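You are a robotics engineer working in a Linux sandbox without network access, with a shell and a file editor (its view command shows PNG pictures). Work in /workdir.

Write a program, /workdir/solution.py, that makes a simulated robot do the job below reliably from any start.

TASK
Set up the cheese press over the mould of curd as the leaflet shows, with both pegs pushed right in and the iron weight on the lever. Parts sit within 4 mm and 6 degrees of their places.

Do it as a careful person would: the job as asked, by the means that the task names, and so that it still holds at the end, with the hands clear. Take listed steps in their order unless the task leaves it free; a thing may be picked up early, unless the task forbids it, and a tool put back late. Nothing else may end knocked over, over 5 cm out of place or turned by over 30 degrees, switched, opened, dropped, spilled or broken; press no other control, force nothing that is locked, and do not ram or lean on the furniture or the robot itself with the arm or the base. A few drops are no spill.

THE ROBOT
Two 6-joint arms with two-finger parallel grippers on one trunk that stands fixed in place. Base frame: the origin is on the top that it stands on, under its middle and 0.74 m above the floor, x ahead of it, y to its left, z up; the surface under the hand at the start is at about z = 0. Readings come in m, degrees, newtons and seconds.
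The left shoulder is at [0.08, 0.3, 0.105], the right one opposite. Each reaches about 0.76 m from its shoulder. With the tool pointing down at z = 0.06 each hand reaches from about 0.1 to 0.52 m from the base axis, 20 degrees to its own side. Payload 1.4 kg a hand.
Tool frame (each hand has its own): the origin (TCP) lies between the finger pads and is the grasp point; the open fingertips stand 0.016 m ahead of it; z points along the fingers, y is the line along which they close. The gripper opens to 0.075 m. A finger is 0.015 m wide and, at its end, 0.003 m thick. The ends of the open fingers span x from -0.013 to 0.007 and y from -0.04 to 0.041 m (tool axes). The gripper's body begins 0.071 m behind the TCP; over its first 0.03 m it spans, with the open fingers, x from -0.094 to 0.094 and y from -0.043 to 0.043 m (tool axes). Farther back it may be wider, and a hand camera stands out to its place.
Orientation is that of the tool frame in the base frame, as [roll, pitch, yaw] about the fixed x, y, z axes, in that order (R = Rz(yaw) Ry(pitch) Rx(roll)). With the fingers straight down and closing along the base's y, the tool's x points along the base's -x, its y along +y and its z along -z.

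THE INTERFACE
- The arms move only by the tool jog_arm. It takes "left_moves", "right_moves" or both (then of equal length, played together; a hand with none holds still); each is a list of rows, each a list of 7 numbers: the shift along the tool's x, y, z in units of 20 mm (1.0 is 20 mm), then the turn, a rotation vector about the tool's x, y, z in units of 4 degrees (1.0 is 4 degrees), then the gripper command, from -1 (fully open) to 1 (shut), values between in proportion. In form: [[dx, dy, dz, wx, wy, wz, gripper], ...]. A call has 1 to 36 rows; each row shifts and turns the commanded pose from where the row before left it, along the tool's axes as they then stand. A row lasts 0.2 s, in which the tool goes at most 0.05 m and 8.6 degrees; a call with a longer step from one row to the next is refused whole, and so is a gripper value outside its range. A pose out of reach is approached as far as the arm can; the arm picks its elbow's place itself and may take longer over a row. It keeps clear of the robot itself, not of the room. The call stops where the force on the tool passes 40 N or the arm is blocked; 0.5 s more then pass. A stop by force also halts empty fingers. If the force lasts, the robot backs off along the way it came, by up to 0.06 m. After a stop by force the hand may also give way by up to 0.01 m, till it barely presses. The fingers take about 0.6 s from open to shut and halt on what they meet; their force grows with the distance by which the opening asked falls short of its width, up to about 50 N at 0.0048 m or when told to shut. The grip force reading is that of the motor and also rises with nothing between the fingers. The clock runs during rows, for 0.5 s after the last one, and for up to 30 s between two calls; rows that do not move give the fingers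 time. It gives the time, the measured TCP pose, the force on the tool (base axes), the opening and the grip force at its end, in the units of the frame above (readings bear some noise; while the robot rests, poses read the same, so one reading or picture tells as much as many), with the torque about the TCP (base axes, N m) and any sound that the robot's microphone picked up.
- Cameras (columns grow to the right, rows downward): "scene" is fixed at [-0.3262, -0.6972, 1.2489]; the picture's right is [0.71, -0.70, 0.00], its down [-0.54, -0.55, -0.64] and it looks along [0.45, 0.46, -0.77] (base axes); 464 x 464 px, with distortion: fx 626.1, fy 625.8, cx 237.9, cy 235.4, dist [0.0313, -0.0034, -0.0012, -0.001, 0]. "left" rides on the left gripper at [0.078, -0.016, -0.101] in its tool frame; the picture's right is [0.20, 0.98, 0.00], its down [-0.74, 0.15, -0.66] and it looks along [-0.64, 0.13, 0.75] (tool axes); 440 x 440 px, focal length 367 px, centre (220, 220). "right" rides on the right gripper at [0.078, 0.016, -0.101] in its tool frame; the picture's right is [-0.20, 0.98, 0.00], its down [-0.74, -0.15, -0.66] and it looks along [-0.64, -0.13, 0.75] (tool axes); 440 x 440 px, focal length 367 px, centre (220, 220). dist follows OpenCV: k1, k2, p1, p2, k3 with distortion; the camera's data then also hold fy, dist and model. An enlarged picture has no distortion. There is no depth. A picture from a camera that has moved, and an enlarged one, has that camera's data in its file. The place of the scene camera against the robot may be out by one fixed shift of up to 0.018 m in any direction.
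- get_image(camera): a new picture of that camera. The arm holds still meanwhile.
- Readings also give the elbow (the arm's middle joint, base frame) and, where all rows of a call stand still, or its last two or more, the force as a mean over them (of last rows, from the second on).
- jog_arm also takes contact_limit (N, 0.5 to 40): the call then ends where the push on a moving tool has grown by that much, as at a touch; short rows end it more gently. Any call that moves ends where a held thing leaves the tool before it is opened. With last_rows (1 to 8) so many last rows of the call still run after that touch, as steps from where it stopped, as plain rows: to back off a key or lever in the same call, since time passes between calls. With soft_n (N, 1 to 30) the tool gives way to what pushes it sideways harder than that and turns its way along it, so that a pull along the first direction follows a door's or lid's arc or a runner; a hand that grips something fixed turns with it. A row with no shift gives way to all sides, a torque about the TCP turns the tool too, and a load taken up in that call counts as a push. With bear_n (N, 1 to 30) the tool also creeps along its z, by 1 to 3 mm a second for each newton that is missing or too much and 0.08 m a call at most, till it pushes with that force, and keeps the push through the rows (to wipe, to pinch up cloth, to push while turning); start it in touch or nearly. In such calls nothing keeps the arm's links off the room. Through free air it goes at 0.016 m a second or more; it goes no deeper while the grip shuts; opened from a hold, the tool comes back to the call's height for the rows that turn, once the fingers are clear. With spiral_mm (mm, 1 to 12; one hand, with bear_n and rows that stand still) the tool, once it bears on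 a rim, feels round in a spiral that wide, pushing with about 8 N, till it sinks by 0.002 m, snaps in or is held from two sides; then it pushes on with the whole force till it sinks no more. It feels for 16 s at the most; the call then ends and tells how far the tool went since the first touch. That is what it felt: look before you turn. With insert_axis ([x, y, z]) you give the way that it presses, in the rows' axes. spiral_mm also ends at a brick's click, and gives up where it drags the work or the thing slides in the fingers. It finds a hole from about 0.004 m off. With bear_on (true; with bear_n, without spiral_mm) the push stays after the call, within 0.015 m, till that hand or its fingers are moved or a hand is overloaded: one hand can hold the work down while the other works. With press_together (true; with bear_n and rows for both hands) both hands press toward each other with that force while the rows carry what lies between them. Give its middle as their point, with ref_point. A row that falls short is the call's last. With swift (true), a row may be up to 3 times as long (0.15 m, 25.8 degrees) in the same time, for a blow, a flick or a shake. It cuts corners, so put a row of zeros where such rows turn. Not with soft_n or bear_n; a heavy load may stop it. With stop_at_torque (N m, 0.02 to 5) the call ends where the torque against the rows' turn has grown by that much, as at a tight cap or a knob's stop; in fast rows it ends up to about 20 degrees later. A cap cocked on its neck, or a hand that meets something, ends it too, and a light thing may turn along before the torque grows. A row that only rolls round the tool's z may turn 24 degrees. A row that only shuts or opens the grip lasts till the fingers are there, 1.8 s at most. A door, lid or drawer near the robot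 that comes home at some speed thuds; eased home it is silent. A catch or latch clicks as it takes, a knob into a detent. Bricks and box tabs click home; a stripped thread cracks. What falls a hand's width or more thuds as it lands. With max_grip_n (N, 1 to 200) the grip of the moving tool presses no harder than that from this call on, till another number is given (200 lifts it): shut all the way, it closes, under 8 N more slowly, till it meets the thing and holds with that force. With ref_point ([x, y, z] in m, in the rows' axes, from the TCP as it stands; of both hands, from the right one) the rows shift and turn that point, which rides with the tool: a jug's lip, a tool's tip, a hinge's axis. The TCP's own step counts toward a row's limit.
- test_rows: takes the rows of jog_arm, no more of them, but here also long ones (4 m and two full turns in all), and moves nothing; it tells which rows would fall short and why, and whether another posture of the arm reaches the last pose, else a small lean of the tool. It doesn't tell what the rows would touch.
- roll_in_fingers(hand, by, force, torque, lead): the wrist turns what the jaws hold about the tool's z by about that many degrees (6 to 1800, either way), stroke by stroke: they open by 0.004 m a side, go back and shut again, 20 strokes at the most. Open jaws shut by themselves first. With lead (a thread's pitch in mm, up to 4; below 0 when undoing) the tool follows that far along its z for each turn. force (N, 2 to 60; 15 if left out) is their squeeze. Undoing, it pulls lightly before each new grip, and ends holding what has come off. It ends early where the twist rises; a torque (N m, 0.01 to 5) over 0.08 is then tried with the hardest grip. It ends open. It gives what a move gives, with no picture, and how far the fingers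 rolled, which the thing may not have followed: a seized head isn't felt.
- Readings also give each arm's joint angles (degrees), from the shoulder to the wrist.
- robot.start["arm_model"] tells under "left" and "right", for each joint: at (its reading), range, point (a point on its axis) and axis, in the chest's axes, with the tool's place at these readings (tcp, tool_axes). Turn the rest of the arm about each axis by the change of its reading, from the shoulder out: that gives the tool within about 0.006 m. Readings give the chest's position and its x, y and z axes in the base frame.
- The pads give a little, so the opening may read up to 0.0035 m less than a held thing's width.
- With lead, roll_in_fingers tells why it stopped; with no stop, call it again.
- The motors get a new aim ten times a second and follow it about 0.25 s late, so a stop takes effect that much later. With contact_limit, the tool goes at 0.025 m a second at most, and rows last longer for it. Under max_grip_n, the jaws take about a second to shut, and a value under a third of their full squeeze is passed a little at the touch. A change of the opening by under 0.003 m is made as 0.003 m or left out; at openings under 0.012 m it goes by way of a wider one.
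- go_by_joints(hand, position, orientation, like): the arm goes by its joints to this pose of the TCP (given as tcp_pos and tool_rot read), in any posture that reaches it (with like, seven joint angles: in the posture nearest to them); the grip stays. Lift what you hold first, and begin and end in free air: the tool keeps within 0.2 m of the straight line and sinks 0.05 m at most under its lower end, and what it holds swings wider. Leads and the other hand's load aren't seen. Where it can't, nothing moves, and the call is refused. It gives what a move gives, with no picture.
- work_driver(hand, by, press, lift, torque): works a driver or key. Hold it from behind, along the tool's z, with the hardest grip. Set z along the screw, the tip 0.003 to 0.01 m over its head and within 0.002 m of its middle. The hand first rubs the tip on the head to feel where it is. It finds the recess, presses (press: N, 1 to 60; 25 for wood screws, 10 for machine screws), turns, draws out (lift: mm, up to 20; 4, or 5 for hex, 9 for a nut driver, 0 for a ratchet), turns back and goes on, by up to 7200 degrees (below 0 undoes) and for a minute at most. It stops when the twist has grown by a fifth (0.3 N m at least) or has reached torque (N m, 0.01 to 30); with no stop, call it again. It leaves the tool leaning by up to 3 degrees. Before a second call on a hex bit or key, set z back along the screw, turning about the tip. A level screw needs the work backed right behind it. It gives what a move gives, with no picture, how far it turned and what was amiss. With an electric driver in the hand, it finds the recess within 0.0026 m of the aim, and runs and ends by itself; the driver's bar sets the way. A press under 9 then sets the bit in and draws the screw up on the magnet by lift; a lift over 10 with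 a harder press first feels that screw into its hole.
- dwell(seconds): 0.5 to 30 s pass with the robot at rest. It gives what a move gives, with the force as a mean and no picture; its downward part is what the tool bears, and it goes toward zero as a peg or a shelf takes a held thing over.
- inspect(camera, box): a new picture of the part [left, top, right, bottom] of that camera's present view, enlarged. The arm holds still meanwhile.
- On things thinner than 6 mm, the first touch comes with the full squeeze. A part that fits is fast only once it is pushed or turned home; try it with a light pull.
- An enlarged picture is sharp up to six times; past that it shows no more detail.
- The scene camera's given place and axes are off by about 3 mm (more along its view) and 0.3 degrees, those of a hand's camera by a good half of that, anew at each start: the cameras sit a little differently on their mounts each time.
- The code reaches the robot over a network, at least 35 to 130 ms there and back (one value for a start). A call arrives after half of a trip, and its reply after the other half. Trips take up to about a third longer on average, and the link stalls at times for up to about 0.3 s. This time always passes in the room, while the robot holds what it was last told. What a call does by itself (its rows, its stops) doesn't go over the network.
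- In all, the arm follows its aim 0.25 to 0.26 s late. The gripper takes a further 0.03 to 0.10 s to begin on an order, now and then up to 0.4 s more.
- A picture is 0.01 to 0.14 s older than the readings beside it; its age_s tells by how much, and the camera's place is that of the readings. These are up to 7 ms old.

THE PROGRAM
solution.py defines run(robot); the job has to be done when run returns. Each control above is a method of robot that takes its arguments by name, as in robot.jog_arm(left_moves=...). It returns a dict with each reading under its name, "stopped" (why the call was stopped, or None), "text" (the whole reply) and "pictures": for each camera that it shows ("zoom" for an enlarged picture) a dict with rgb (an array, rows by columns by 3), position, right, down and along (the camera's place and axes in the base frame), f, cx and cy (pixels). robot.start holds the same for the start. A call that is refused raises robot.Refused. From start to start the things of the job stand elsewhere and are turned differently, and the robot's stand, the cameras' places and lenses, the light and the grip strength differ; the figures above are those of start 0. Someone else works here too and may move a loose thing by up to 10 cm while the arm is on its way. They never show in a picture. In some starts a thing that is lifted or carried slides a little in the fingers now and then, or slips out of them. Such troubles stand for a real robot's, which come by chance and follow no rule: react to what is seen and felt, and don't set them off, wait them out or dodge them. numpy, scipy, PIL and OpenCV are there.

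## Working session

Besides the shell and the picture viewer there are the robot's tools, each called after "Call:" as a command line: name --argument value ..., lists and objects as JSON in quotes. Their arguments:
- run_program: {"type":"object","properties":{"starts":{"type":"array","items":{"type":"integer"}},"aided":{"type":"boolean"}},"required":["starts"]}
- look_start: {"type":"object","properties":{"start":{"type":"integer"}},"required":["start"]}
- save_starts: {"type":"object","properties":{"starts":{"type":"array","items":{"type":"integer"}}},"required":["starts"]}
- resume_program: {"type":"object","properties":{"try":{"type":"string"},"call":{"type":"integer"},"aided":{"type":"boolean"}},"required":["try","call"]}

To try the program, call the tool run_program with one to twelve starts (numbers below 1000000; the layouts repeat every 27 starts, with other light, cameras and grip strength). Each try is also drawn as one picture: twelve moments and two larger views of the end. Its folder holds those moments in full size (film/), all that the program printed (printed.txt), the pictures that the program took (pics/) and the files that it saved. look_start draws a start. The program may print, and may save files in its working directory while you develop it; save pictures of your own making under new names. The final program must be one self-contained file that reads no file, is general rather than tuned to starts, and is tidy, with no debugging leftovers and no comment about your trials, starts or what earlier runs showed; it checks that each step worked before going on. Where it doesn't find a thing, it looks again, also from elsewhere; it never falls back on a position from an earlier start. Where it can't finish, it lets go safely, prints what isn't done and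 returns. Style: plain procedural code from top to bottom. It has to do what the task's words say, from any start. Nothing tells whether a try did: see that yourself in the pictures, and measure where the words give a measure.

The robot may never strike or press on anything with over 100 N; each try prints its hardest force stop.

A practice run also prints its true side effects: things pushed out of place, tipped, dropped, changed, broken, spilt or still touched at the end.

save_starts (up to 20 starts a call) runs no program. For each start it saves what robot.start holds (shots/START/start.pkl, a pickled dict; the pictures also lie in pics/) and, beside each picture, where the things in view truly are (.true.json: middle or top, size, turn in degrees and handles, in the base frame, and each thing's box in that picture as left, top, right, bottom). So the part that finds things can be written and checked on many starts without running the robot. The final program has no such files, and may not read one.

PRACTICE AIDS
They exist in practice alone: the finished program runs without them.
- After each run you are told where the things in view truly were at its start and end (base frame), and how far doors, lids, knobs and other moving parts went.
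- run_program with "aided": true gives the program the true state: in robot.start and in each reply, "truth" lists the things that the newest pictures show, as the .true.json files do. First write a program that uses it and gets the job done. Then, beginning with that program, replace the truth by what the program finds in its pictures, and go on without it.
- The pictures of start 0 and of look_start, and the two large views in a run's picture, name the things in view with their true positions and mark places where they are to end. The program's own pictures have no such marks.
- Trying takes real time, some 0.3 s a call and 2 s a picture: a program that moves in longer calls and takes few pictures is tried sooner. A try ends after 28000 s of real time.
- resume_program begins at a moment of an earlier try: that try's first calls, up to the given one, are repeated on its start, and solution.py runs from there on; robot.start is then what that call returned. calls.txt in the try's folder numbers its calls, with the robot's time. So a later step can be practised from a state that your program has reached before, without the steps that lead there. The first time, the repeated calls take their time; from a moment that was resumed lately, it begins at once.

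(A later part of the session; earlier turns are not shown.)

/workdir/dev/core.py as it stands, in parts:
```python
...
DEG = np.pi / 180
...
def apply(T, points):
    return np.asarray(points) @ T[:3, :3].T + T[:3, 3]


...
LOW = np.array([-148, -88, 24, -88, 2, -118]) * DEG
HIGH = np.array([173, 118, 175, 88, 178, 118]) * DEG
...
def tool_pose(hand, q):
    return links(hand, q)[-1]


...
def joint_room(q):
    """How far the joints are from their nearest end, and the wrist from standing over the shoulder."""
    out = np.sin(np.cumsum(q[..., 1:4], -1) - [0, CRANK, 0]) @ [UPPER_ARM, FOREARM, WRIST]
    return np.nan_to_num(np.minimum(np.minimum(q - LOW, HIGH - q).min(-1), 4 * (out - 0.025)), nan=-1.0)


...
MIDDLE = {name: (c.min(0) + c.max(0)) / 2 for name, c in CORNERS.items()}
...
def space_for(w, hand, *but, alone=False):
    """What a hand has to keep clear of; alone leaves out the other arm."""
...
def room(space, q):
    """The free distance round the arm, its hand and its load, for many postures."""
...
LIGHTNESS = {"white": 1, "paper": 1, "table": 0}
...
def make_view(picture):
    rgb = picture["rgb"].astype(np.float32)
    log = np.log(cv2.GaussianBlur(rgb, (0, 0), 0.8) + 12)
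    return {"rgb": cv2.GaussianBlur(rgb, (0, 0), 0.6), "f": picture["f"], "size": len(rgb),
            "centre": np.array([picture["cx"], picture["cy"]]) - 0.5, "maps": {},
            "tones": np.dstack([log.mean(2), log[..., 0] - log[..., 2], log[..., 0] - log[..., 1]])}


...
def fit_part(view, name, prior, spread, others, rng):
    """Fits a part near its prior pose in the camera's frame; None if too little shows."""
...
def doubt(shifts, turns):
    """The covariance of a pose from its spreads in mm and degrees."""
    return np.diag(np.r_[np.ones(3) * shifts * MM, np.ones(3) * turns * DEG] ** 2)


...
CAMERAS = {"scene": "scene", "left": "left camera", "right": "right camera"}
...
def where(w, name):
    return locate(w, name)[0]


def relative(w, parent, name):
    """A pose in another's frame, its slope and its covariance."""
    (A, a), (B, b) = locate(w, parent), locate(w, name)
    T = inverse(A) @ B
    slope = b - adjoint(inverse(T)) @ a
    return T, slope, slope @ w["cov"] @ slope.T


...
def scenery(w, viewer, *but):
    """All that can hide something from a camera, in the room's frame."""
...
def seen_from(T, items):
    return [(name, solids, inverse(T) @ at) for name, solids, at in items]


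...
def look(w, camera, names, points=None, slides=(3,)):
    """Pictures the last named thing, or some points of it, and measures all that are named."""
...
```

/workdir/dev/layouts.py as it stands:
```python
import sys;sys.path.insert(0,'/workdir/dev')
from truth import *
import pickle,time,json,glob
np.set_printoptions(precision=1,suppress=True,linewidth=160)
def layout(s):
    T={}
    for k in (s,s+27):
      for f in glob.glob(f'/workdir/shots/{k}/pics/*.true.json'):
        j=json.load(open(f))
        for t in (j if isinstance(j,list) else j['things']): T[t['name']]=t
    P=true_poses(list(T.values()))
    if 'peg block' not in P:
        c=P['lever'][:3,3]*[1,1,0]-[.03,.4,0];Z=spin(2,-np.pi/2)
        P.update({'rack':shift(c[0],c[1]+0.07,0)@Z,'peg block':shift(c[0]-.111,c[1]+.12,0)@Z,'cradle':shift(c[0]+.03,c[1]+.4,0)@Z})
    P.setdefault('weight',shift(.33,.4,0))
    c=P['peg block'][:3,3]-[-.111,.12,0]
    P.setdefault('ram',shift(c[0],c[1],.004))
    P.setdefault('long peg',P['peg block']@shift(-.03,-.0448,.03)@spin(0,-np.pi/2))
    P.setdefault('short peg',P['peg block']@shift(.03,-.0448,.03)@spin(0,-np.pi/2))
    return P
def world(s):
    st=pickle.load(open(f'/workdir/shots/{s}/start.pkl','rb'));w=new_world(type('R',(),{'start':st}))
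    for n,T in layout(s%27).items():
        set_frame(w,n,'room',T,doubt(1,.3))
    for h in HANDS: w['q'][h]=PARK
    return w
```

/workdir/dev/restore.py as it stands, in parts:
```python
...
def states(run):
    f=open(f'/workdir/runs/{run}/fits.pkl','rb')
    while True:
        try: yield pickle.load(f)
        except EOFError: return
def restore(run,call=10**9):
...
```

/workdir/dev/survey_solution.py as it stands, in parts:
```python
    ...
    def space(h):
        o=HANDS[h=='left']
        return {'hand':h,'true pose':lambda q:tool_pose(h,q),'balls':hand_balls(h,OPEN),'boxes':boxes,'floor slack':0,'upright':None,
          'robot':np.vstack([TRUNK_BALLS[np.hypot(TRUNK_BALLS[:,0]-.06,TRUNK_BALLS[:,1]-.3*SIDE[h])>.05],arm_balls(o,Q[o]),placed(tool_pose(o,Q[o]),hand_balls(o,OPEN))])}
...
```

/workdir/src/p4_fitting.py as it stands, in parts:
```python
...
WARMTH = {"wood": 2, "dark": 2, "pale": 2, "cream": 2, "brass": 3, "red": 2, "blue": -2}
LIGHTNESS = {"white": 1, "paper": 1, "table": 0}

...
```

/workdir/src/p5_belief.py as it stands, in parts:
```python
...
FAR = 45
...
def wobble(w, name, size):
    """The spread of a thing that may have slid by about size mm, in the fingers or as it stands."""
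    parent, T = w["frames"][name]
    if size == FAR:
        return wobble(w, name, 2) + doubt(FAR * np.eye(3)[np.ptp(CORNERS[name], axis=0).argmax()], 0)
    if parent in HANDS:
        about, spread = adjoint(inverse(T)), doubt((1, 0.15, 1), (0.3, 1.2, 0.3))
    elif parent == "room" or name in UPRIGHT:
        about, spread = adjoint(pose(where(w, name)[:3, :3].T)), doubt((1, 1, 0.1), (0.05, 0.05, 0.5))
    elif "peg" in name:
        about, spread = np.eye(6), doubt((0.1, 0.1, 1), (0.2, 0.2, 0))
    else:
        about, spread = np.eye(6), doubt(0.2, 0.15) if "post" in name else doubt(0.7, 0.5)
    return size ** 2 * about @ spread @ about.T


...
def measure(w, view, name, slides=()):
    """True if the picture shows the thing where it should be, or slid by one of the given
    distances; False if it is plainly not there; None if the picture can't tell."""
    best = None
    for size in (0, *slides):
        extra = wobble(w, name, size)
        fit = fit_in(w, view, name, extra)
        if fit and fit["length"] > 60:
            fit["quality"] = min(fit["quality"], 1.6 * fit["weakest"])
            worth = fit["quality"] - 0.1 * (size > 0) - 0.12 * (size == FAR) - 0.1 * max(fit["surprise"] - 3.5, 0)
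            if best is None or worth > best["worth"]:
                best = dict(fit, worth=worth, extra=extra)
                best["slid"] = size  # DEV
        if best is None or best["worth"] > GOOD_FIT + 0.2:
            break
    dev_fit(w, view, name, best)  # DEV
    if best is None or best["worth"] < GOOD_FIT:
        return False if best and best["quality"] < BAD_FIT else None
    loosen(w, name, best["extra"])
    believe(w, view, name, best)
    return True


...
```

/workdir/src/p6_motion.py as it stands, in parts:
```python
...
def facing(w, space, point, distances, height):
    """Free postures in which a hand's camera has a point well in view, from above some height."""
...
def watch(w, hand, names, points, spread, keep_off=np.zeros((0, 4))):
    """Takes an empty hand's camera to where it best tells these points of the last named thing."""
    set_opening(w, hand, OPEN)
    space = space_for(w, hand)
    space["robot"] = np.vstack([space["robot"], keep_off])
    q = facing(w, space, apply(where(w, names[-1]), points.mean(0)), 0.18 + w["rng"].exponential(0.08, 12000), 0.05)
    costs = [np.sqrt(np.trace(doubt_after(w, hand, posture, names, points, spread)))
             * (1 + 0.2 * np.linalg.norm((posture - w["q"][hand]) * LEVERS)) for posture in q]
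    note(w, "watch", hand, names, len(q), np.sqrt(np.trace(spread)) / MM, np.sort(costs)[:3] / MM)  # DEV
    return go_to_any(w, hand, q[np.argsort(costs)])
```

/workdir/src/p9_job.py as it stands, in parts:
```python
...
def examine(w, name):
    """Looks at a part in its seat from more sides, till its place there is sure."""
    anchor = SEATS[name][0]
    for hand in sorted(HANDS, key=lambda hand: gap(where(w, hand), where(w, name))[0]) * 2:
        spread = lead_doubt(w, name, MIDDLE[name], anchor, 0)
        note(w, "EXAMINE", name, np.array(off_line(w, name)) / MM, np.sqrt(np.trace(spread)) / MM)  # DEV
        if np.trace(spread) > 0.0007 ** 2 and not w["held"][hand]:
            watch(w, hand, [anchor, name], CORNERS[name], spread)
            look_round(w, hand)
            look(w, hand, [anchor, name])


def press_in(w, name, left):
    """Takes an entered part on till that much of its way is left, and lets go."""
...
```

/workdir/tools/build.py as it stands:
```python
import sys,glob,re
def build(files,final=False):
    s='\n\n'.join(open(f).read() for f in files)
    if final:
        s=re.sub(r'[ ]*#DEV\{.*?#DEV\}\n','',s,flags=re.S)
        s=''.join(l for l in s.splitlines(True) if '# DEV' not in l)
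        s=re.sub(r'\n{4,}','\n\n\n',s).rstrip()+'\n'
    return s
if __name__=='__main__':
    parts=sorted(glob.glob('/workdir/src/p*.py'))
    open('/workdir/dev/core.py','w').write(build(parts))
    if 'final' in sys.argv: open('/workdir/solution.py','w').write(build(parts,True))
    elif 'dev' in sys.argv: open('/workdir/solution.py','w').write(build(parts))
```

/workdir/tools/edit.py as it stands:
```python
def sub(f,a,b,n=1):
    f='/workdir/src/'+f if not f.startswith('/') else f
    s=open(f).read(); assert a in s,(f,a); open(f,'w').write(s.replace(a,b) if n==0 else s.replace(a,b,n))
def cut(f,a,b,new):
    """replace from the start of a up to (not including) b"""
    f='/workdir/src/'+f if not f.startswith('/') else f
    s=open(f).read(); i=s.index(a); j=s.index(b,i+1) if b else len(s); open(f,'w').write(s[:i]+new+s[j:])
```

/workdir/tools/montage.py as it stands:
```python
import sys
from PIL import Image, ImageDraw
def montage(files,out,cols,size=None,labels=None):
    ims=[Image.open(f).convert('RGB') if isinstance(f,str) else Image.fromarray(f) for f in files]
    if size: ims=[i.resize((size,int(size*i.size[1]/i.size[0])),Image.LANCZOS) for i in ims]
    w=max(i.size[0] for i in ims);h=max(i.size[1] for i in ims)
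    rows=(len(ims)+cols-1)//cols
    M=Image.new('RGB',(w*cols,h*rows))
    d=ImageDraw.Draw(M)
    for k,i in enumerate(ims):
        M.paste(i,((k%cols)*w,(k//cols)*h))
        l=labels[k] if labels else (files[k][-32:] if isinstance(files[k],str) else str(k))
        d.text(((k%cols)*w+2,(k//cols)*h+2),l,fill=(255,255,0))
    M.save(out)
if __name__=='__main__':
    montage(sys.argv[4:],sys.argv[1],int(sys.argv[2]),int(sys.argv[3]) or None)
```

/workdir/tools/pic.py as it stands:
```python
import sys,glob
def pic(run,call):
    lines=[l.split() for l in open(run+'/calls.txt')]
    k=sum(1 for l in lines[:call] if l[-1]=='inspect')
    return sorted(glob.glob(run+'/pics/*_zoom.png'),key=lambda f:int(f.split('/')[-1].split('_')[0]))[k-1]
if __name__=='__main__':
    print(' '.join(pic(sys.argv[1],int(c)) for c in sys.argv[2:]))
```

```bash
cd /workdir && export OMP_NUM_THREADS=1 OPENBLAS_NUM_THREADS=1 && grep -n "steel" src/p2_shapes.py src/p1_geometry.py | cut -c1-120; cat dev/restore.py | head -30; cat > /tmp/d8.py <<'E'
import sys;sys.path.insert(0,'/workdir/dev');sys.path.insert(0,'/workdir/tools')
from restore import *
import core,glob
from pic import pic
out=[]
for run in sorted(glob.glob('/workdir/runs/02[7-9]_*')+glob.glob('/workdir/runs/03*'))[int(sys.argv[1])::2]:
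    run=run.split('/')[-1]
    S=[s for s in states(run) if s['name']=='dish' and s['w']['frames']['dish'][0]!='base'][::3][:8]
    if not S: continue
    w=restore(run,S[0]['call'])
    for s in S:
        w.update(s['w'])
        rgb=cv2.imread(pic('/workdir/runs/'+run,s['call']))[...,::-1]
        view=make_view({'rgb':rgb,'f':s['f'],'cx':s['centre'][0]+.5,'cy':s['centre'][1]+.5});view['camera']=s['camera'];cam=CAMERAS[s['camera']]
        T=relative(w,cam,'dish')[0];others=seen_from(where(w,cam),scenery(w,view['camera'],'dish'))
        q=[]
        for p in (0,1):
            core.LIGHTNESS.pop('steel',None)
            if p: core.LIGHTNESS['steel']=1
            f=fit_part(view,'dish',T,1.5*s['spread']+doubt(.3,.1),others,w['rng'])
            q.append(f['quality'] if f else 0)
        out.append((q[1]-q[0],q[0],run,s['call'],s['camera']))
out.sort();d=np.array([o[0] for o in out])
print(len(d),'mean %.3f'%d.mean(),[(round(float(a),2),round(float(b),2),r[4:],c,k) for a,b,r,c,k in out[:6]+out[-3:]])
E
(python3 /tmp/d8.py 0 & python3 /tmp/d8.py 1; wait)
```

```text
src/p2_shapes.py:31:    "dish": cup_solids("steel", [(0, 100), (2, 104), (18, 104)], 4, 96.7),
import sys;sys.path.insert(0,'/workdir/dev')
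from layouts import *
def states(run):
    f=open(f'/workdir/runs/{run}/fits.pkl','rb')
    while True:
        try: yield pickle.load(f)
        except EOFError: return
def restore(run,call=10**9):
    last=None
    for s in states(run):
        if s['call']>call: break
        last=s
    st=pickle.load(open('/workdir/shots/0/start.pkl','rb'));w=new_world(type('R',(),{'start':st}))
    w.update(last['w'])
    ys=np.concatenate([apply(T,CORNERS[n])[:,1] for n,T in things(w)]);w['span']=(ys.min(),ys.max())
    w['log']=sys.stdout
    return w
107 mean -0.019 [(-0.27, 0.78, 'start63', 165, 'left'), (-0.23, 0.47, 'start58', 147, 'scene'), (-0.23, 0.75, 'start24', 266, 'scene'), (-0.22, 0.37, 'start80', 587, 'right'), (-0.2, 0.46, 'start80', 515, 'left'), (-0.16, 0.56, 'start35', 272, 'scene'), (0.16, 0.72, 'start63', 158, 'left'), (0.31, 0.3, 'start80', 528, 'right'), (0.49, 0.31, 'start14', 292, 'right')]
116 mean -0.022 [(-0.3, 0.48, 'start62', 218, 'left'), (-0.23, 0.38, 'start68', 207, 'right'), (-0.19, 0.47, 'start73', 226, 'scene'), (-0.19, 0.37, 'start68', 215, 'right'), (-0.15, 0.29, 'start68', 220, 'right'), (-0.13, 0.65, 'start15', 191, 'scene'), (0.33, 0.51, 'start15', 176, 'right'), (0.47, 0.37, 'start15', 170, 'right'), (0.48, 0.33, 'start68', 177, 'right')]
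```

```bash
cd /workdir && export OMP_NUM_THREADS=1 && python3 tools/montage.py v/a.png 4 300 runs/031_start63/fits/0165.png runs/030_start24/fits/0266.png runs/031_start58/fits/0147.png runs/028_start35/fits/0272.png runs/030_start62/fits/0218.png runs/031_start73/fits/0226.png runs/032_start68/fits/0207.png runs/029_start15/fits/0191.png
```

```text
(no output)
```

View /workdir/v/a.png

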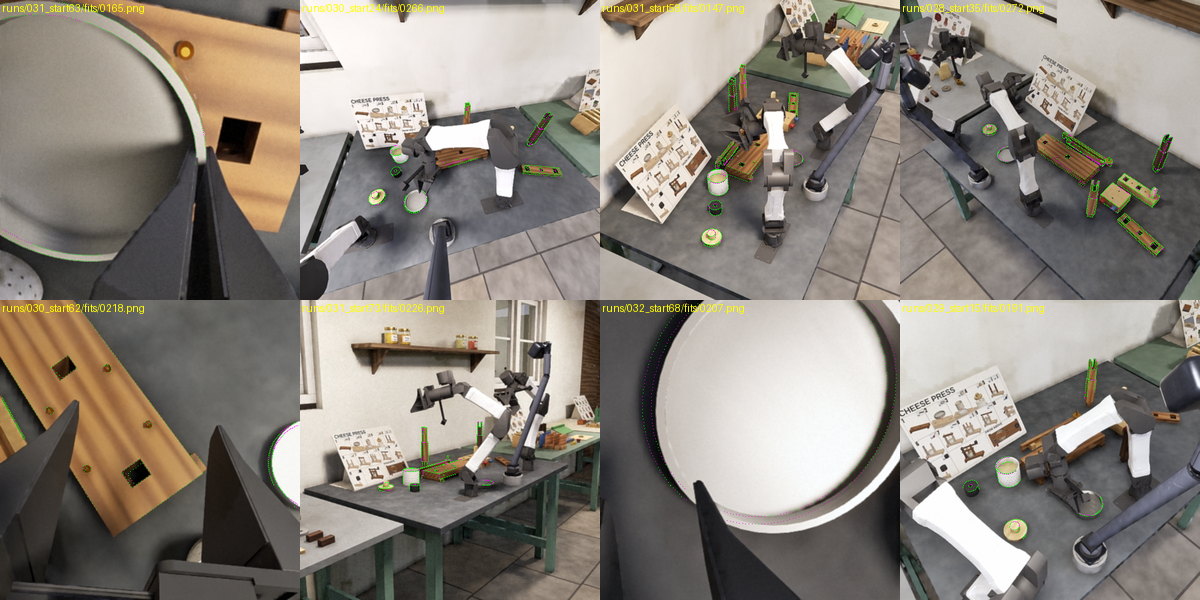

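```bash
cd /workdir && export OMP_NUM_THREADS=1 OPENBLAS_NUM_THREADS=1 && python3 - <<'E'
import sys; sys.path.insert(0,'/workdir/tools')
from edit import sub,cut
sub('p4_fitting.py','''LIGHTNESS = {"white": 1, "paper": 1, "table": 0}''','''LIGHTNESS = {"white": 1, "paper": 1, "steel": 1, "table": 0}''')
sub('p5_belief.py','''doubt(0.2, 0.15) if "post" in name else''','''doubt((0.2, 0.2, 0.07), 0.15) if "post" in name else''')
sub('p5_belief.py','''            worth = fit["quality"] - 0.1 * (size > 0) - 0.12 * (size == FAR) - 0.1 * max(fit["surprise"] - 3.5, 0)
''','''            freedom = (0.08 + 30 / fit["length"]) * (size > 0) + 0.12 * (size == FAR)
            worth = fit["quality"] - freedom - 0.1 * max(fit["surprise"] - 3.5, 0)
''')
E
awk '$1>1780 && $1<1850' runs/032_start88/log.txt | grep -a -v "   weigh\|arrived\|path\|at grasp\|lift" | grep -a "weight\|ROUTE" | cut -c1-7,14-110 | sed 's/  */ /g' | head -24; echo;  awk '$1>1590 && $1<1680' runs/032_start54/log.txt | grep -a -v "   weigh\|arrived\|path\|at grasp\|lift" | grep -a "short\|driv" | cut -c1-7,14-110 | sed 's/  */ /g' | head -44
```

```text
1782.9 line up weight [34.8 0.2] 1.35
1796.2 fit 1292 left weight q0.86 s2.5 n1588 
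1796.2 fit 1293 scene weight q0.90 s4.0 n105 
1796.2 EXAMINE weight [-2.2 2.5] 0.52
1796.2 EXAMINE weight [-2.2 2.5] 0.52
1796.2 EXAMINE weight [-2.2 2.5] 0.52
1796.2 EXAMINE weight [-2.2 2.5] 0.52
1796.2 RESULT weight [ 1.5 1.9 -2.2 -0.2 1.4 0.3] False
1796.2 TRUTH weight [143.5 -0.5 257. ] -128.0 2 [0.239, 0.275] believed [143.2 1.4 259.4]
1796.2 ROUTE weight 2.0 0 0
1796.2 TAKE weight left [-0. -4.2 16.4] [ 0.1 -0.6 -0.8] 0
1799.3 fit 1297 left weight q0.78 s0.9 n546 
1799.3 fit 1298 left weight q0.85 s0.4 n1845 
1802.0 fit 1300 left weight q0.79 s0.6 n792 
1814.4 fit 1310 left weight q0.89 s0.9 n1138 
1814.4 fit 1311 scene weight q0.85 s1.4 n288 
1814.4 ROUTE weight 3.99 0 0
1814.4 PUT IN weight left [ 0.1 -0.6 -0.8] [82.4 6.9 71.2 61.5 89.2 -3.2]
1817.5 fit 1316 scene weight q0.88 s0.6 n456 
1817.5 fit 1317 left weight q0.86 s0.9 n1255 
1817.5 fit 1318 left weight q0.84 s0.6 n807 
1817.5 fit 1319 scene weight q0.86 s0.5 n459 
1820.6 line up weight [36. 3.1] 1.13
1820.6 watch right ['lever', 'weight'] 0 1.13 []

1590.8 drive [13.9 0.5] -0.2 1.1 [-0.4 -0.2 0.1] 0.2
1590.8 fit 1169 left short peg q0.63 s1.2 n480 
1590.8 fit 1170 right short peg q0.64 s0.5 n414 
1590.8 drive [14.5 0.6] -0.2 1.1 [-0.4 -0.2 0.1] 0.3
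1592.5 drive [9.5 0.3] 0.2 1.1 [-0.7 -1.8 -0.1] 0.5
1593.7 drive [3.4 0.3] -0.1 1.1 [-0.4 -1.9 0. ] 0.2
1594.8 drive [-1.7 0.1] 0.4 1.1 [-0.8 -3.6 0.7] 0.5
1595.8 drive [-3.1 0.6] 2.5 1.1 [-2.8 -7.5 0.3] 0.4
1595.8 fit 1175 left short peg q0.69 s1.5 n177 
1595.8 fit 1176 left short peg q0.61 s1.3 n384 
1595.8 driven [-2.1 1.2]
1607.5 EXAMINE short peg [-2.2 0. ] 2.09
1607.5 watch right ['drilled post', 'short peg'] 0 2.09 []
1607.5 fit 1182 right short peg q0.78 s2.2 n66 
1607.5 fit 1183 right short peg q0.70 s0.7 n219 
1607.5 EXAMINE short peg [1.2 0.3] 0.91
1607.5 watch left ['drilled post', 'short peg'] 24 0.91 [0.7 0.8 0.8]
1616.1 fit 1186 left short peg q0.65 s1.6 n192 
1616.1 fit 1187 left short peg q0.70 s0.8 n762 
1616.1 EXAMINE short peg [-1. 0.4] 0.45
1616.1 EXAMINE short peg [-1. 0.4] 0.45
1616.1 RESULT short peg [-0. 0.1 1. 0.9 0.2 -0.3] True
1623.8 TRUTH short peg [-128.5 -6.3 233. ] 92.0 91 [0.221, 0.245] believed [-127.5 -5.7 233.3]
1623.8 SEEK short peg
1623.8 find scene short peg 0.04 WRONG 889mm 3d
1623.8 find left short peg 0.0 
1623.8 find right short peg 0.08 WRONG 677mm 113d
1657.5 find scene short peg 0.04 WRONG 889mm 3d
1674.8 find left short peg 0.77 ok 9mm 2d
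```

```bash
cd /workdir && export OMP_NUM_THREADS=1 OPENBLAS_NUM_THREADS=1 && python3 - <<'E'
import sys; sys.path.insert(0,'/workdir/tools')
from edit import sub,cut
sub('p6_motion.py','''    q = facing(w, space, apply(where(w, names[-1]), points.mean(0)), 0.18 + w["rng"].exponential(0.08, 12000), 0.05)
''','''    middle = apply(where(w, names[-1]), points.mean(0))
    q = facing(w, space, middle, 0.18 + w["rng"].exponential(0.08, 12000), 0.05)
    if len(q) < 8:
        q = np.vstack([q, facing(w, space, middle, w["rng"].uniform(0.15, 0.6, 80000), 0.05)])
''')
sub('p9_job.py','''            look(w, hand, [anchor, name])


def press_in''','''            if look(w, hand, [anchor, name]):
                w["astray"].discard(name)


def press_in''')
E
python3 tools/build.py dev; cat > /tmp/w1.py <<'E'
import sys;sys.path.insert(0,'/workdir/dev')
from restore import *
import time
for run,call,hand,name in (('032_start88',1319,'right','weight'),('032_start54',1182,'right','short peg')):
    w=restore(run,call);sp=space_for(w,hand);m=apply(where(w,name),MIDDLE[name])
    t=time.time();print(m,len(facing(w,sp,m,0.18+w['rng'].exponential(.08,12000),.05)),len(facing(w,sp,m,w['rng'].uniform(.15,.6,80000),.05)),time.time()-t)
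E
python3 /tmp/w1.py; grep -a -h "watch" runs/03*/log.txt | awk -F"] " '{split($2,a," "); n++; if(a[1]==0) z++; else if (a[1]<8) s++} END{print n,z,s}'
```

```text
[ 0.1 -0.1  0.3] 0 0 0.32514452934265137
[ 0.2 -0.1  0.2] 0 0 0.5756051540374756
688 98 79
```

```bash
cd /workdir && export OMP_NUM_THREADS=1 OPENBLAS_NUM_THREADS=1 && cat > /tmp/w1.py <<'E'
import sys;sys.path.insert(0,'/workdir/dev')
from restore import *
import time,glob,re
def direct(w,space,point,count,edge):
    hand=space['hand'];q=w['rng'].uniform(LOW+8*DEG,HIGH-8*DEG,(count,6));q=q[(np.sin(q[:,4])>edge)&(joint_room(q)>8*DEG)]
    T=tool_pose(hand,q);C=T@w['frames'][CAMERAS[hand]][1]
    X=np.einsum('nji,nj->ni',C[:,:3,:3],point-C[:,:3,3])
    ok=(X[:,2]>.15)&(X[:,2]<.6)&(abs(X[:,0])<.45*X[:,2])&(abs(X[:,1]+.22*X[:,2])<.26*X[:,2])&(T[:,2,3]>.05)
    q=q[ok];n=len(q)
    q=q[:1500]
    return n,int((room(space,q)>.036).sum()) if n else 0
cases=[]
for f in sorted(glob.glob('/workdir/runs/03[12]*/log.txt')):
    call=0;got=set()
    for l in open(f,errors='ignore'):
        m=re.search(r'fit (?:BAD )?(\d+)',l)
        if m: call=int(m[1])
        m=re.search(r"watch (\w+) \[.*'([\w ]+)'\] 0 ",l)
        if m and (m[1],m[2]) not in got: got.add((m[1],m[2]));cases.append((f.split('/')[-2],call,m[1],m[2]))
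print(len(cases))
for run,call,hand,name in cases[:22]:
    w=restore(run,call);sp=space_for(w,hand);m=apply(where(w,name),MIDDLE[name])
    t=time.time();print(run,hand,name,np.round(m,2).tolist(),len(facing(w,sp,m,w['rng'].uniform(.15,.6,80000),.05)),direct(w,sp,m,100000,.3),direct(w,sp,m,100000,.1),round(time.time()-t,1))
E
python3 /tmp/w1.py
```

```text
26
031_start58 left ram [0.26, 0.07, 0.25] 3 (97, 1) (122, 3) 0.7
031_start61 right weight [0.1, -0.05, 0.3] 4 (30, 2) (40, 4) 0.6
031_start63 right follower [0.19, -0.08, 0.17] 1 (53, 2) (98, 1) 0.6
031_start65 right weight [0.12, -0.04, 0.31] 8 (37, 5) (47, 9) 0.6
032_start54 right mould [0.17, -0.04, 0.12] 1 (148, 3) (197, 4) 0.6
032_start54 right plain post [0.17, 0.03, 0.17] 6 (193, 19) (261, 17) 0.7
032_start54 right rail [0.18, -0.04, 0.29] 10 (51, 4) (77, 5) 0.5
032_start54 right lever [0.17, 0.01, 0.3] 31 (125, 15) (162, 21) 0.8
032_start54 right short peg [0.18, -0.12, 0.23] 0 (8, 0) (9, 2) 0.5
032_start54 left weight [0.16, 0.16, 0.26] 0 (0, 0) (1, 0) 0.5
032_start54 left lever [0.17, 0.01, 0.24] 33 (104, 15) (112, 14) 0.7
032_start54 right dish [0.17, -0.04, 0.06] 2 (199, 8) (271, 3) 0.8
032_start54 left dish [0.17, -0.04, 0.06] 4 (324, 17) (384, 8) 0.7
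032_start68 right ram [0.33, -0.22, 0.25] 0 (55, 0) (68, 0) 0.6
032_start68 right lever [0.33, -0.28, 0.28] 0 (22, 0) (52, 0) 0.5
032_start71 left drilled post [0.16, 0.1, 0.19] 0 (16, 0) (25, 0) 0.5
032_start71 left long peg [0.16, -0.01, 0.03] 2 (272, 10) (329, 7) 0.8
032_start71 left rail [0.24, 0.1, 0.29] 2 (33, 1) (44, 3) 0.6
032_start71 left lever [0.29, 0.1, 0.3] 40 (83, 19) (120, 35) 0.8
032_start71 left short peg [0.16, 0.03, 0.23] 4 (69, 7) (76, 4) 0.6
032_start75 left ram [0.19, 0.06, 0.23] 0 (52, 2) (77, 5) 0.6
032_start80 left dish [0.6, 0.48, -0.0] 40 (517, 315) (581, 353) 0.6
```

```bash
cd /workdir && export OMP_NUM_THREADS=1 OPENBLAS_NUM_THREADS=1 && mkdir -p bak/src_0705 && cp src/*.py bak/src_0705/ && python3 tools/build.py dev && python3 tools/lint.py solution.py; wc solution.py; ls dev; ls runs | tail -8; cat tools/events.sh; df -h /workdir | tail -1
```

```text
undefined send refusal
undefined run trouble
unused local dev_record T
unused: ['dev_place', 'run']
  3202  19471 148515 solution.py
__pycache__
armcal.pkl
core.py
d.pkl
d2.pkl
devlib.py
dims.py
kin.py
layouts.py
mock.py
offline.py
refit.py
refit1.py
replay.py
restore.py
shapes_param.py
survey_solution.py
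truth.py
031_start70
031_start73
032_start54
032_start68
032_start71
032_start75
032_start80
032_start88
for d in runs/$1_*; do echo "== ${d#runs/} $(tail -1 $d/printed.txt | cut -c1-80)"; grep -a "CAUGHT\|BLOCKED\|LOST\|SEEK\|STOPPED\|SHORT\|GOAL\|GLIDE\|CHECK.*False\|RESULT.*False\|SHOVE\|STUCK\|slid 45\|FELL\|CRASH\|SWUNG" $d/log.txt | grep -a -v "BAD" | cut -c1-7,14-${2:-70} | sed 's/  */ /g' | head -${3:-14} | tr '\n' ';'; echo; done
/dev/vda        252G   18G   64G  23% /
```

```bash
cd /workdir && ls -la solution.py && ls runs | tail -3 && ls bak | tail -3
```

```text
-rw-r--r-- 1 agent agent 148515 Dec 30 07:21 solution.py
032_start75
032_start80
032_start88
src_1930
src_2130
src_2300
```

Call:
run_program --starts '[107,95,59,79,77,74]' --aided true

```text
start 107: the program ran to its end; ended at 1844 s after 1314 calls; force stops 0; side effects: none; picture: runs/033_start107/film.png
truly, at the start (base frame, m): cheese press base middle [0.346, -0.173, 0.027], turned -81.0 degrees; whey dish middle [0.135, 0.035, 0.009], turned -144.0 degrees; cheese mould middle [0.381, 0.076, 0.036], turned 1.0 degrees; round follower middle [0.29, 0.225, 0.019], turned 82.0 degrees; drilled post middle [0.623, -0.208, 0.119], turned -36.0 degrees; plain post middle [0.548, -0.571, 0.119], turned 171.0 degrees; guide rail middle [0.162, -0.595, 0.008], turned 134.0 degrees; square ram middle [0.458, -0.55, 0.047], turned -90.0 degrees; press lever middle [0.488, -0.15, 0.038], turned -90.0 degrees; iron weight middle [0.408, 0.256, 0.017], turned 54.0 degrees; long peg middle [0.332, -0.4, 0.03], turned -90.0 degrees; short peg middle [0.311, -0.46, 0.031], turned -90.0 degrees; leaflet middle [0.652, 0.089, 0.133], turned -92.0 degrees
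truly, at the end (base frame, m): cheese press base middle [0.346, -0.173, 0.027], turned -81.0 degrees; whey dish middle [0.336, -0.119, 0.055], turned 148.0 degrees; cheese mould middle [0.336, -0.12, 0.086], turned -30.0 degrees; round follower middle [0.336, -0.12, 0.117], turned 24.0 degrees; drilled post middle [0.325, -0.046, 0.137], turned -81.0 degrees; plain post middle [0.349, -0.193, 0.136], turned 99.0 degrees; guide rail middle [0.337, -0.12, 0.174], turned 99.0 degrees; press lever middle [0.347, -0.177, 0.239], turned -81.0 degrees; iron weight middle [0.369, -0.314, 0.257], turned -83.0 degrees; long peg middle [0.299, -0.049, 0.031], turned -80.0 degrees
The press is set up.

start 95: the program ran to its end; ended at 2765 s after 1802 calls; force stops 0; side effects: none; picture: runs/033_start95/film.png
truly, at the start (base frame, m): cheese press base middle [0.314, -0.283, 0.027], turned -92.0 degrees; whey dish middle [0.057, -0.121, 0.009], turned -12.0 degrees; cheese mould middle [0.332, 0.012, 0.036], turned 143.0 degrees; round follower middle [0.169, 0.009, 0.019], turned -2.0 degrees; drilled post middle [0.171, -0.232, 0.119], turned -134.0 degrees; plain post middle [0.554, -0.494, 0.119], turned 62.0 degrees; guide rail middle [0.245, -0.657, 0.008], turned -27.0 degrees; press lever middle [0.438, -0.25, 0.038], turned -90.0 degrees; iron weight middle [0.374, 0.138, 0.017], turned -69.0 degrees; long peg middle [0.282, -0.5, 0.03], turned -90.0 degrees; short peg middle [0.261, -0.56, 0.031], turned -90.0 degrees; leaflet middle [0.595, -0.038, 0.133], turned -87.0 degrees
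truly, at the end (base frame, m): cheese press base middle [0.314, -0.283, 0.027], turned -92.0 degrees; whey dish middle [0.316, -0.229, 0.055], turned -55.0 degrees; cheese mould middle [0.316, -0.229, 0.086], turned 129.0 degrees; round follower middle [0.315, -0.229, 0.117], turned -27.0 degrees; drilled post middle [0.319, -0.154, 0.136], turned -92.0 degrees; plain post middle [0.313, -0.303, 0.136], turned 88.0 degrees; guide rail middle [0.316, -0.228, 0.173], turned -93.0 degrees; square ram middle [0.316, -0.228, 0.179], turned -93.0 degrees; press lever middle [0.314, -0.286, 0.241], turned -92.0 degrees; long peg middle [0.293, -0.153, 0.031], turned -92.0 degrees; short peg middle [0.312, -0.154, 0.233], turned 88.0 degrees
Not done: weight

start 59: the program ran to its end; ended at 1155 s after 816 calls; force stops 0; side effects: none; picture: runs/033_start59/film.png
truly, at the start (base frame, m): cheese press base middle [0.374, -0.11, 0.027], turned -86.0 degrees; whey dish middle [0.189, -0.016, 0.009], turned 162.0 degrees; cheese mould middle [0.464, 0.148, 0.036], turned 150.0 degrees; round follower middle [0.246, 0.149, 0.019], turned -151.0 degrees; drilled post middle [0.206, -0.195, 0.119], turned -152.0 degrees; plain post middle [0.272, -0.57, 0.119], turned 114.0 degrees; guide rail middle [0.247, -0.487, 0.008], turned 168.0 degrees; square ram middle [0.458, -0.5, 0.047], turned -90.0 degrees; press lever middle [0.488, -0.1, 0.038], turned -90.0 degrees; iron weight middle [0.321, 0.245, 0.017], turned 170.0 degrees; long peg middle [0.332, -0.35, 0.03], turned -90.0 degrees; short peg middle [0.311, -0.41, 0.031], turned -90.0 degrees; leaflet middle [0.667, 0.089, 0.133], turned -92.0 degrees
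truly, at the end (base frame, m): cheese press base middle [0.374, -0.11, 0.027], turned -86.0 degrees; whey dish middle [0.371, -0.054, 0.055], turned -161.0 degrees; cheese mould middle [0.37, -0.057, 0.086], turned 124.0 degrees; round follower middle [0.31, 0.083, 0.04], turned -160.0 degrees; drilled post middle [0.206, -0.195, 0.119], turned -152.0 degrees; plain post middle [0.272, -0.57, 0.119], turned 114.0 degrees; guide rail middle [0.247, -0.487, 0.008], turned 168.0 degrees; square ram middle [0.458, -0.5, 0.047], turned -90.0 degrees; press lever middle [0.488, -0.1, 0.038], turned -90.0 degrees; iron weight middle [0.321, 0.245, 0.017], turned 170.0 degrees; long peg middle [0.332, -0.35, 0.03], turned -90.0 degrees; short peg middle [0.311, -0.41, 0.031], turned -90.0 degrees
Not done: follower, drilled post, plain post, long peg, rail, ram, lever, short peg, weight

start 79: the program ran to its end; ended at 1847 s after 1220 calls; force stops 0; side effects: none; picture: runs/033_start79/film.png
truly, at the start (base frame, m): cheese press base middle [0.372, -0.178, 0.027], turned -94.0 degrees; whey dish middle [0.165, -0.083, 0.009], turned -84.0 degrees; cheese mould middle [0.37, 0.079, 0.036], turned 80.0 degrees; round follower middle [0.143, 0.113, 0.019], turned 137.0 degrees; drilled post middle [0.349, -0.66, 0.119], turned -110.0 degrees; plain post middle [0.163, -0.329, 0.119], turned -109.0 degrees; guide rail middle [0.151, -0.477, 0.008], turned -168.0 degrees; square ram middle [0.458, -0.55, 0.047], turned -90.0 degrees; press lever middle [0.488, -0.15, 0.038], turned -90.0 degrees; iron weight middle [0.449, 0.216, 0.017], turned 167.0 degrees; long peg middle [0.332, -0.4, 0.03], turned -90.0 degrees; short peg middle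 [0.311, -0.46, 0.031], turned -90.0 degrees; leaflet middle [0.636, 0.12, 0.133], turned -91.0 degrees
truly, at the end (base frame, m): cheese press base middle [0.372, -0.178, 0.027], turned -94.0 degrees; whey dish middle [0.376, -0.124, 0.055], turned 149.0 degrees; cheese mould middle [0.375, -0.124, 0.086], turned 63.0 degrees; round follower middle [0.375, -0.125, 0.117], turned 94.0 degrees; drilled post middle [0.381, -0.049, 0.137], turned -94.0 degrees; plain post middle [0.371, -0.198, 0.136], turned -94.0 degrees; guide rail middle [0.376, -0.123, 0.174], turned -94.0 degrees; square ram middle [0.376, -0.123, 0.179], turned -94.0 degrees; press lever middle [0.373, -0.182, 0.239], turned -94.0 degrees; iron weight middle [0.364, -0.32, 0.257], turned -153.0 degrees; long peg middle [0.354, -0.046, 0.031], turned -94.0 degrees; short peg middle [0.375, -0.049, 0.234], turned -92.0 degrees
The press is set up.

start 77: the program ran to its end; ended at 1525 s after 1109 calls; force stops 0; side effects: none; picture: runs/033_start77/film.png
truly, at the start (base frame, m): cheese press base middle [0.353, -0.21, 0.027], turned -85.0 degrees; whey dish middle [0.216, 0.07, 0.009], turned -121.0 degrees; round follower middle [0.334, 0.24, 0.019], turned -69.0 degrees; drilled post middle [0.589, -0.333, 0.119], turned 29.0 degrees; plain post middle [0.201, -0.603, 0.119], turned 110.0 degrees; guide rail middle [0.146, -0.438, 0.008], turned 90.0 degrees; square ram middle [0.458, -0.65, 0.047], turned -90.0 degrees; press lever middle [0.488, -0.25, 0.038], turned -90.0 degrees; iron weight middle [0.365, 0.123, 0.017], turned -86.0 degrees; long peg middle [0.332, -0.5, 0.03], turned -90.0 degrees; short peg middle [0.311, -0.56, 0.031], turned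 -90.0 degrees; leaflet middle [0.654, 0.058, 0.133], turned -92.0 degrees
truly, at the end (base frame, m): cheese press base middle [0.354, -0.21, 0.027], turned -85.0 degrees; whey dish middle [0.349, -0.156, 0.055], turned 165.0 degrees; cheese mould middle [0.348, -0.155, 0.086], turned -164.0 degrees; round follower middle [0.348, -0.156, 0.117], turned -157.0 degrees; drilled post middle [0.343, -0.081, 0.137], turned 95.0 degrees; plain post middle [0.355, -0.23, 0.136], turned -86.0 degrees; guide rail middle [0.349, -0.156, 0.174], turned 95.0 degrees; square ram middle [0.35, -0.156, 0.179], turned -86.0 degrees; press lever middle [0.354, -0.213, 0.239], turned -85.0 degrees; iron weight middle [0.365, -0.352, 0.257], turned -140.0 degrees; long peg middle [0.317, -0.082, 0.031], turned -85.0 degrees; short peg middle [0.337, -0.082, 0.234], turned 95.0 degrees
The press is set up.

start 74: the program ran to its end; ended at 2209 s after 1613 calls; force stops 0; side effects: none; picture: runs/033_start74/film.png
truly, at the start (base frame, m): cheese press base middle [0.351, -0.038, 0.027], turned -89.0 degrees; whey dish middle [0.085, 0.131, 0.009], turned 63.0 degrees; cheese mould middle [0.442, 0.222, 0.036], turned 150.0 degrees; round follower middle [0.245, 0.241, 0.019], turned -90.0 degrees; drilled post middle [0.401, -0.561, 0.119], turned -56.0 degrees; plain post middle [0.543, -0.265, 0.119], turned -162.0 degrees; guide rail middle [0.223, -0.505, 0.008], turned 80.0 degrees; square ram middle [0.458, -0.45, 0.047], turned -90.0 degrees; press lever middle [0.488, -0.05, 0.038], turned -90.0 degrees; iron weight middle [0.492, 0.329, 0.017], turned 68.0 degrees; long peg middle [0.332, -0.3, 0.03], turned -90.0 degrees; short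 peg middle [0.311, -0.36, 0.031], turned -90.0 degrees; leaflet middle [0.646, 0.203, 0.133], turned -91.0 degrees
truly, at the end (base frame, m): cheese press base middle [0.351, -0.038, 0.027], turned -89.0 degrees; whey dish middle [0.349, 0.017, 0.055], turned -134.0 degrees; cheese mould middle [0.349, 0.016, 0.086], turned 129.0 degrees; round follower middle [0.348, 0.016, 0.117], turned -142.0 degrees; drilled post middle [0.348, 0.09, 0.137], turned 91.0 degrees; plain post middle [0.352, -0.059, 0.136], turned -89.0 degrees; guide rail middle [0.351, 0.015, 0.174], turned 91.0 degrees; square ram middle [0.351, 0.015, 0.179], turned -88.0 degrees; press lever middle [0.352, -0.043, 0.239], turned -89.0 degrees; iron weight middle [0.355, -0.182, 0.257], turned 50.0 degrees; long peg middle [0.322, 0.091, 0.031], turned -89.0 degrees; short peg middle [0.342, 0.089, 0.234], turned 91.0 degrees
The press is set up.
```

```bash
cd /workdir && sh tools/events.sh 033 90 30; cat tools/story.sh
```

```text
== 033_start107 The press is set up.
 328.0 SEEK mould; 974.0 RESULT long peg [ -0.2 1. -50.4 1.1 -0.4 0.1] False;
== 033_start59 Not done: follower, drilled post, plain post, long peg, rail, ram, lever, short 
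 408.6 STOPPED stopped in row 10 (right hand): the held thing left the tool; the com; 408.6 LOST follower; 414.4 SEEK follower; 583.5 BLOCKED True 9.32; 633.9 SEEK follower;
== 033_start74 The press is set up.
 480.5 CAUGHT drilled post; 633.1 CAUGHT drilled post; 670.1 CAUGHT drilled post; 889.0 STUCK long peg;1209.0 STOPPED stopped in row 6 (right hand): the held thing left the tool; the comm;1209.0 LOST rail;1214.2 SEEK rail;1282.1 BLOCKED True 6.5;1460.9 RESULT ram [-4.2 -1.2 2.8 0.1 0.4 1.8] False;
== 033_start77 The press is set up.
 686.1 RESULT long peg [ -0.5 0.8 -47.3 1.1 -0.4 -0. ] False;
== 033_start79 The press is set up.
 928.2 RESULT long peg [ -0.4 0.6 -49.1 1.4 -0.2 0. ] False;
== 033_start95 Not done: weight
1417.0 GOAL not free left [ 79.8 47.6 53.9 -7. 148.5 -88.6];1417.0 GOAL not free left [ 79.8 47.6 56.9 -9.9 148.5 -88.6];1893.3 STOPPED stopped in row 9 (right hand): the held thing left the tool; the comm;1893.3 LOST weight;1899.2 SEEK weight;2106.4 STOPPED stopped in row 36 (right hand): the held thing left the tool; the com;2106.4 LOST weight;2112.3 SEEK weight;
grep "[A-Z][A-Z][A-Z]" $1/log.txt | grep -v "TRUTH\|BAD\|weigh \|FOUND\|TOUR\|find \|SITE" | cut -c1-7,14-${2:-110}
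```

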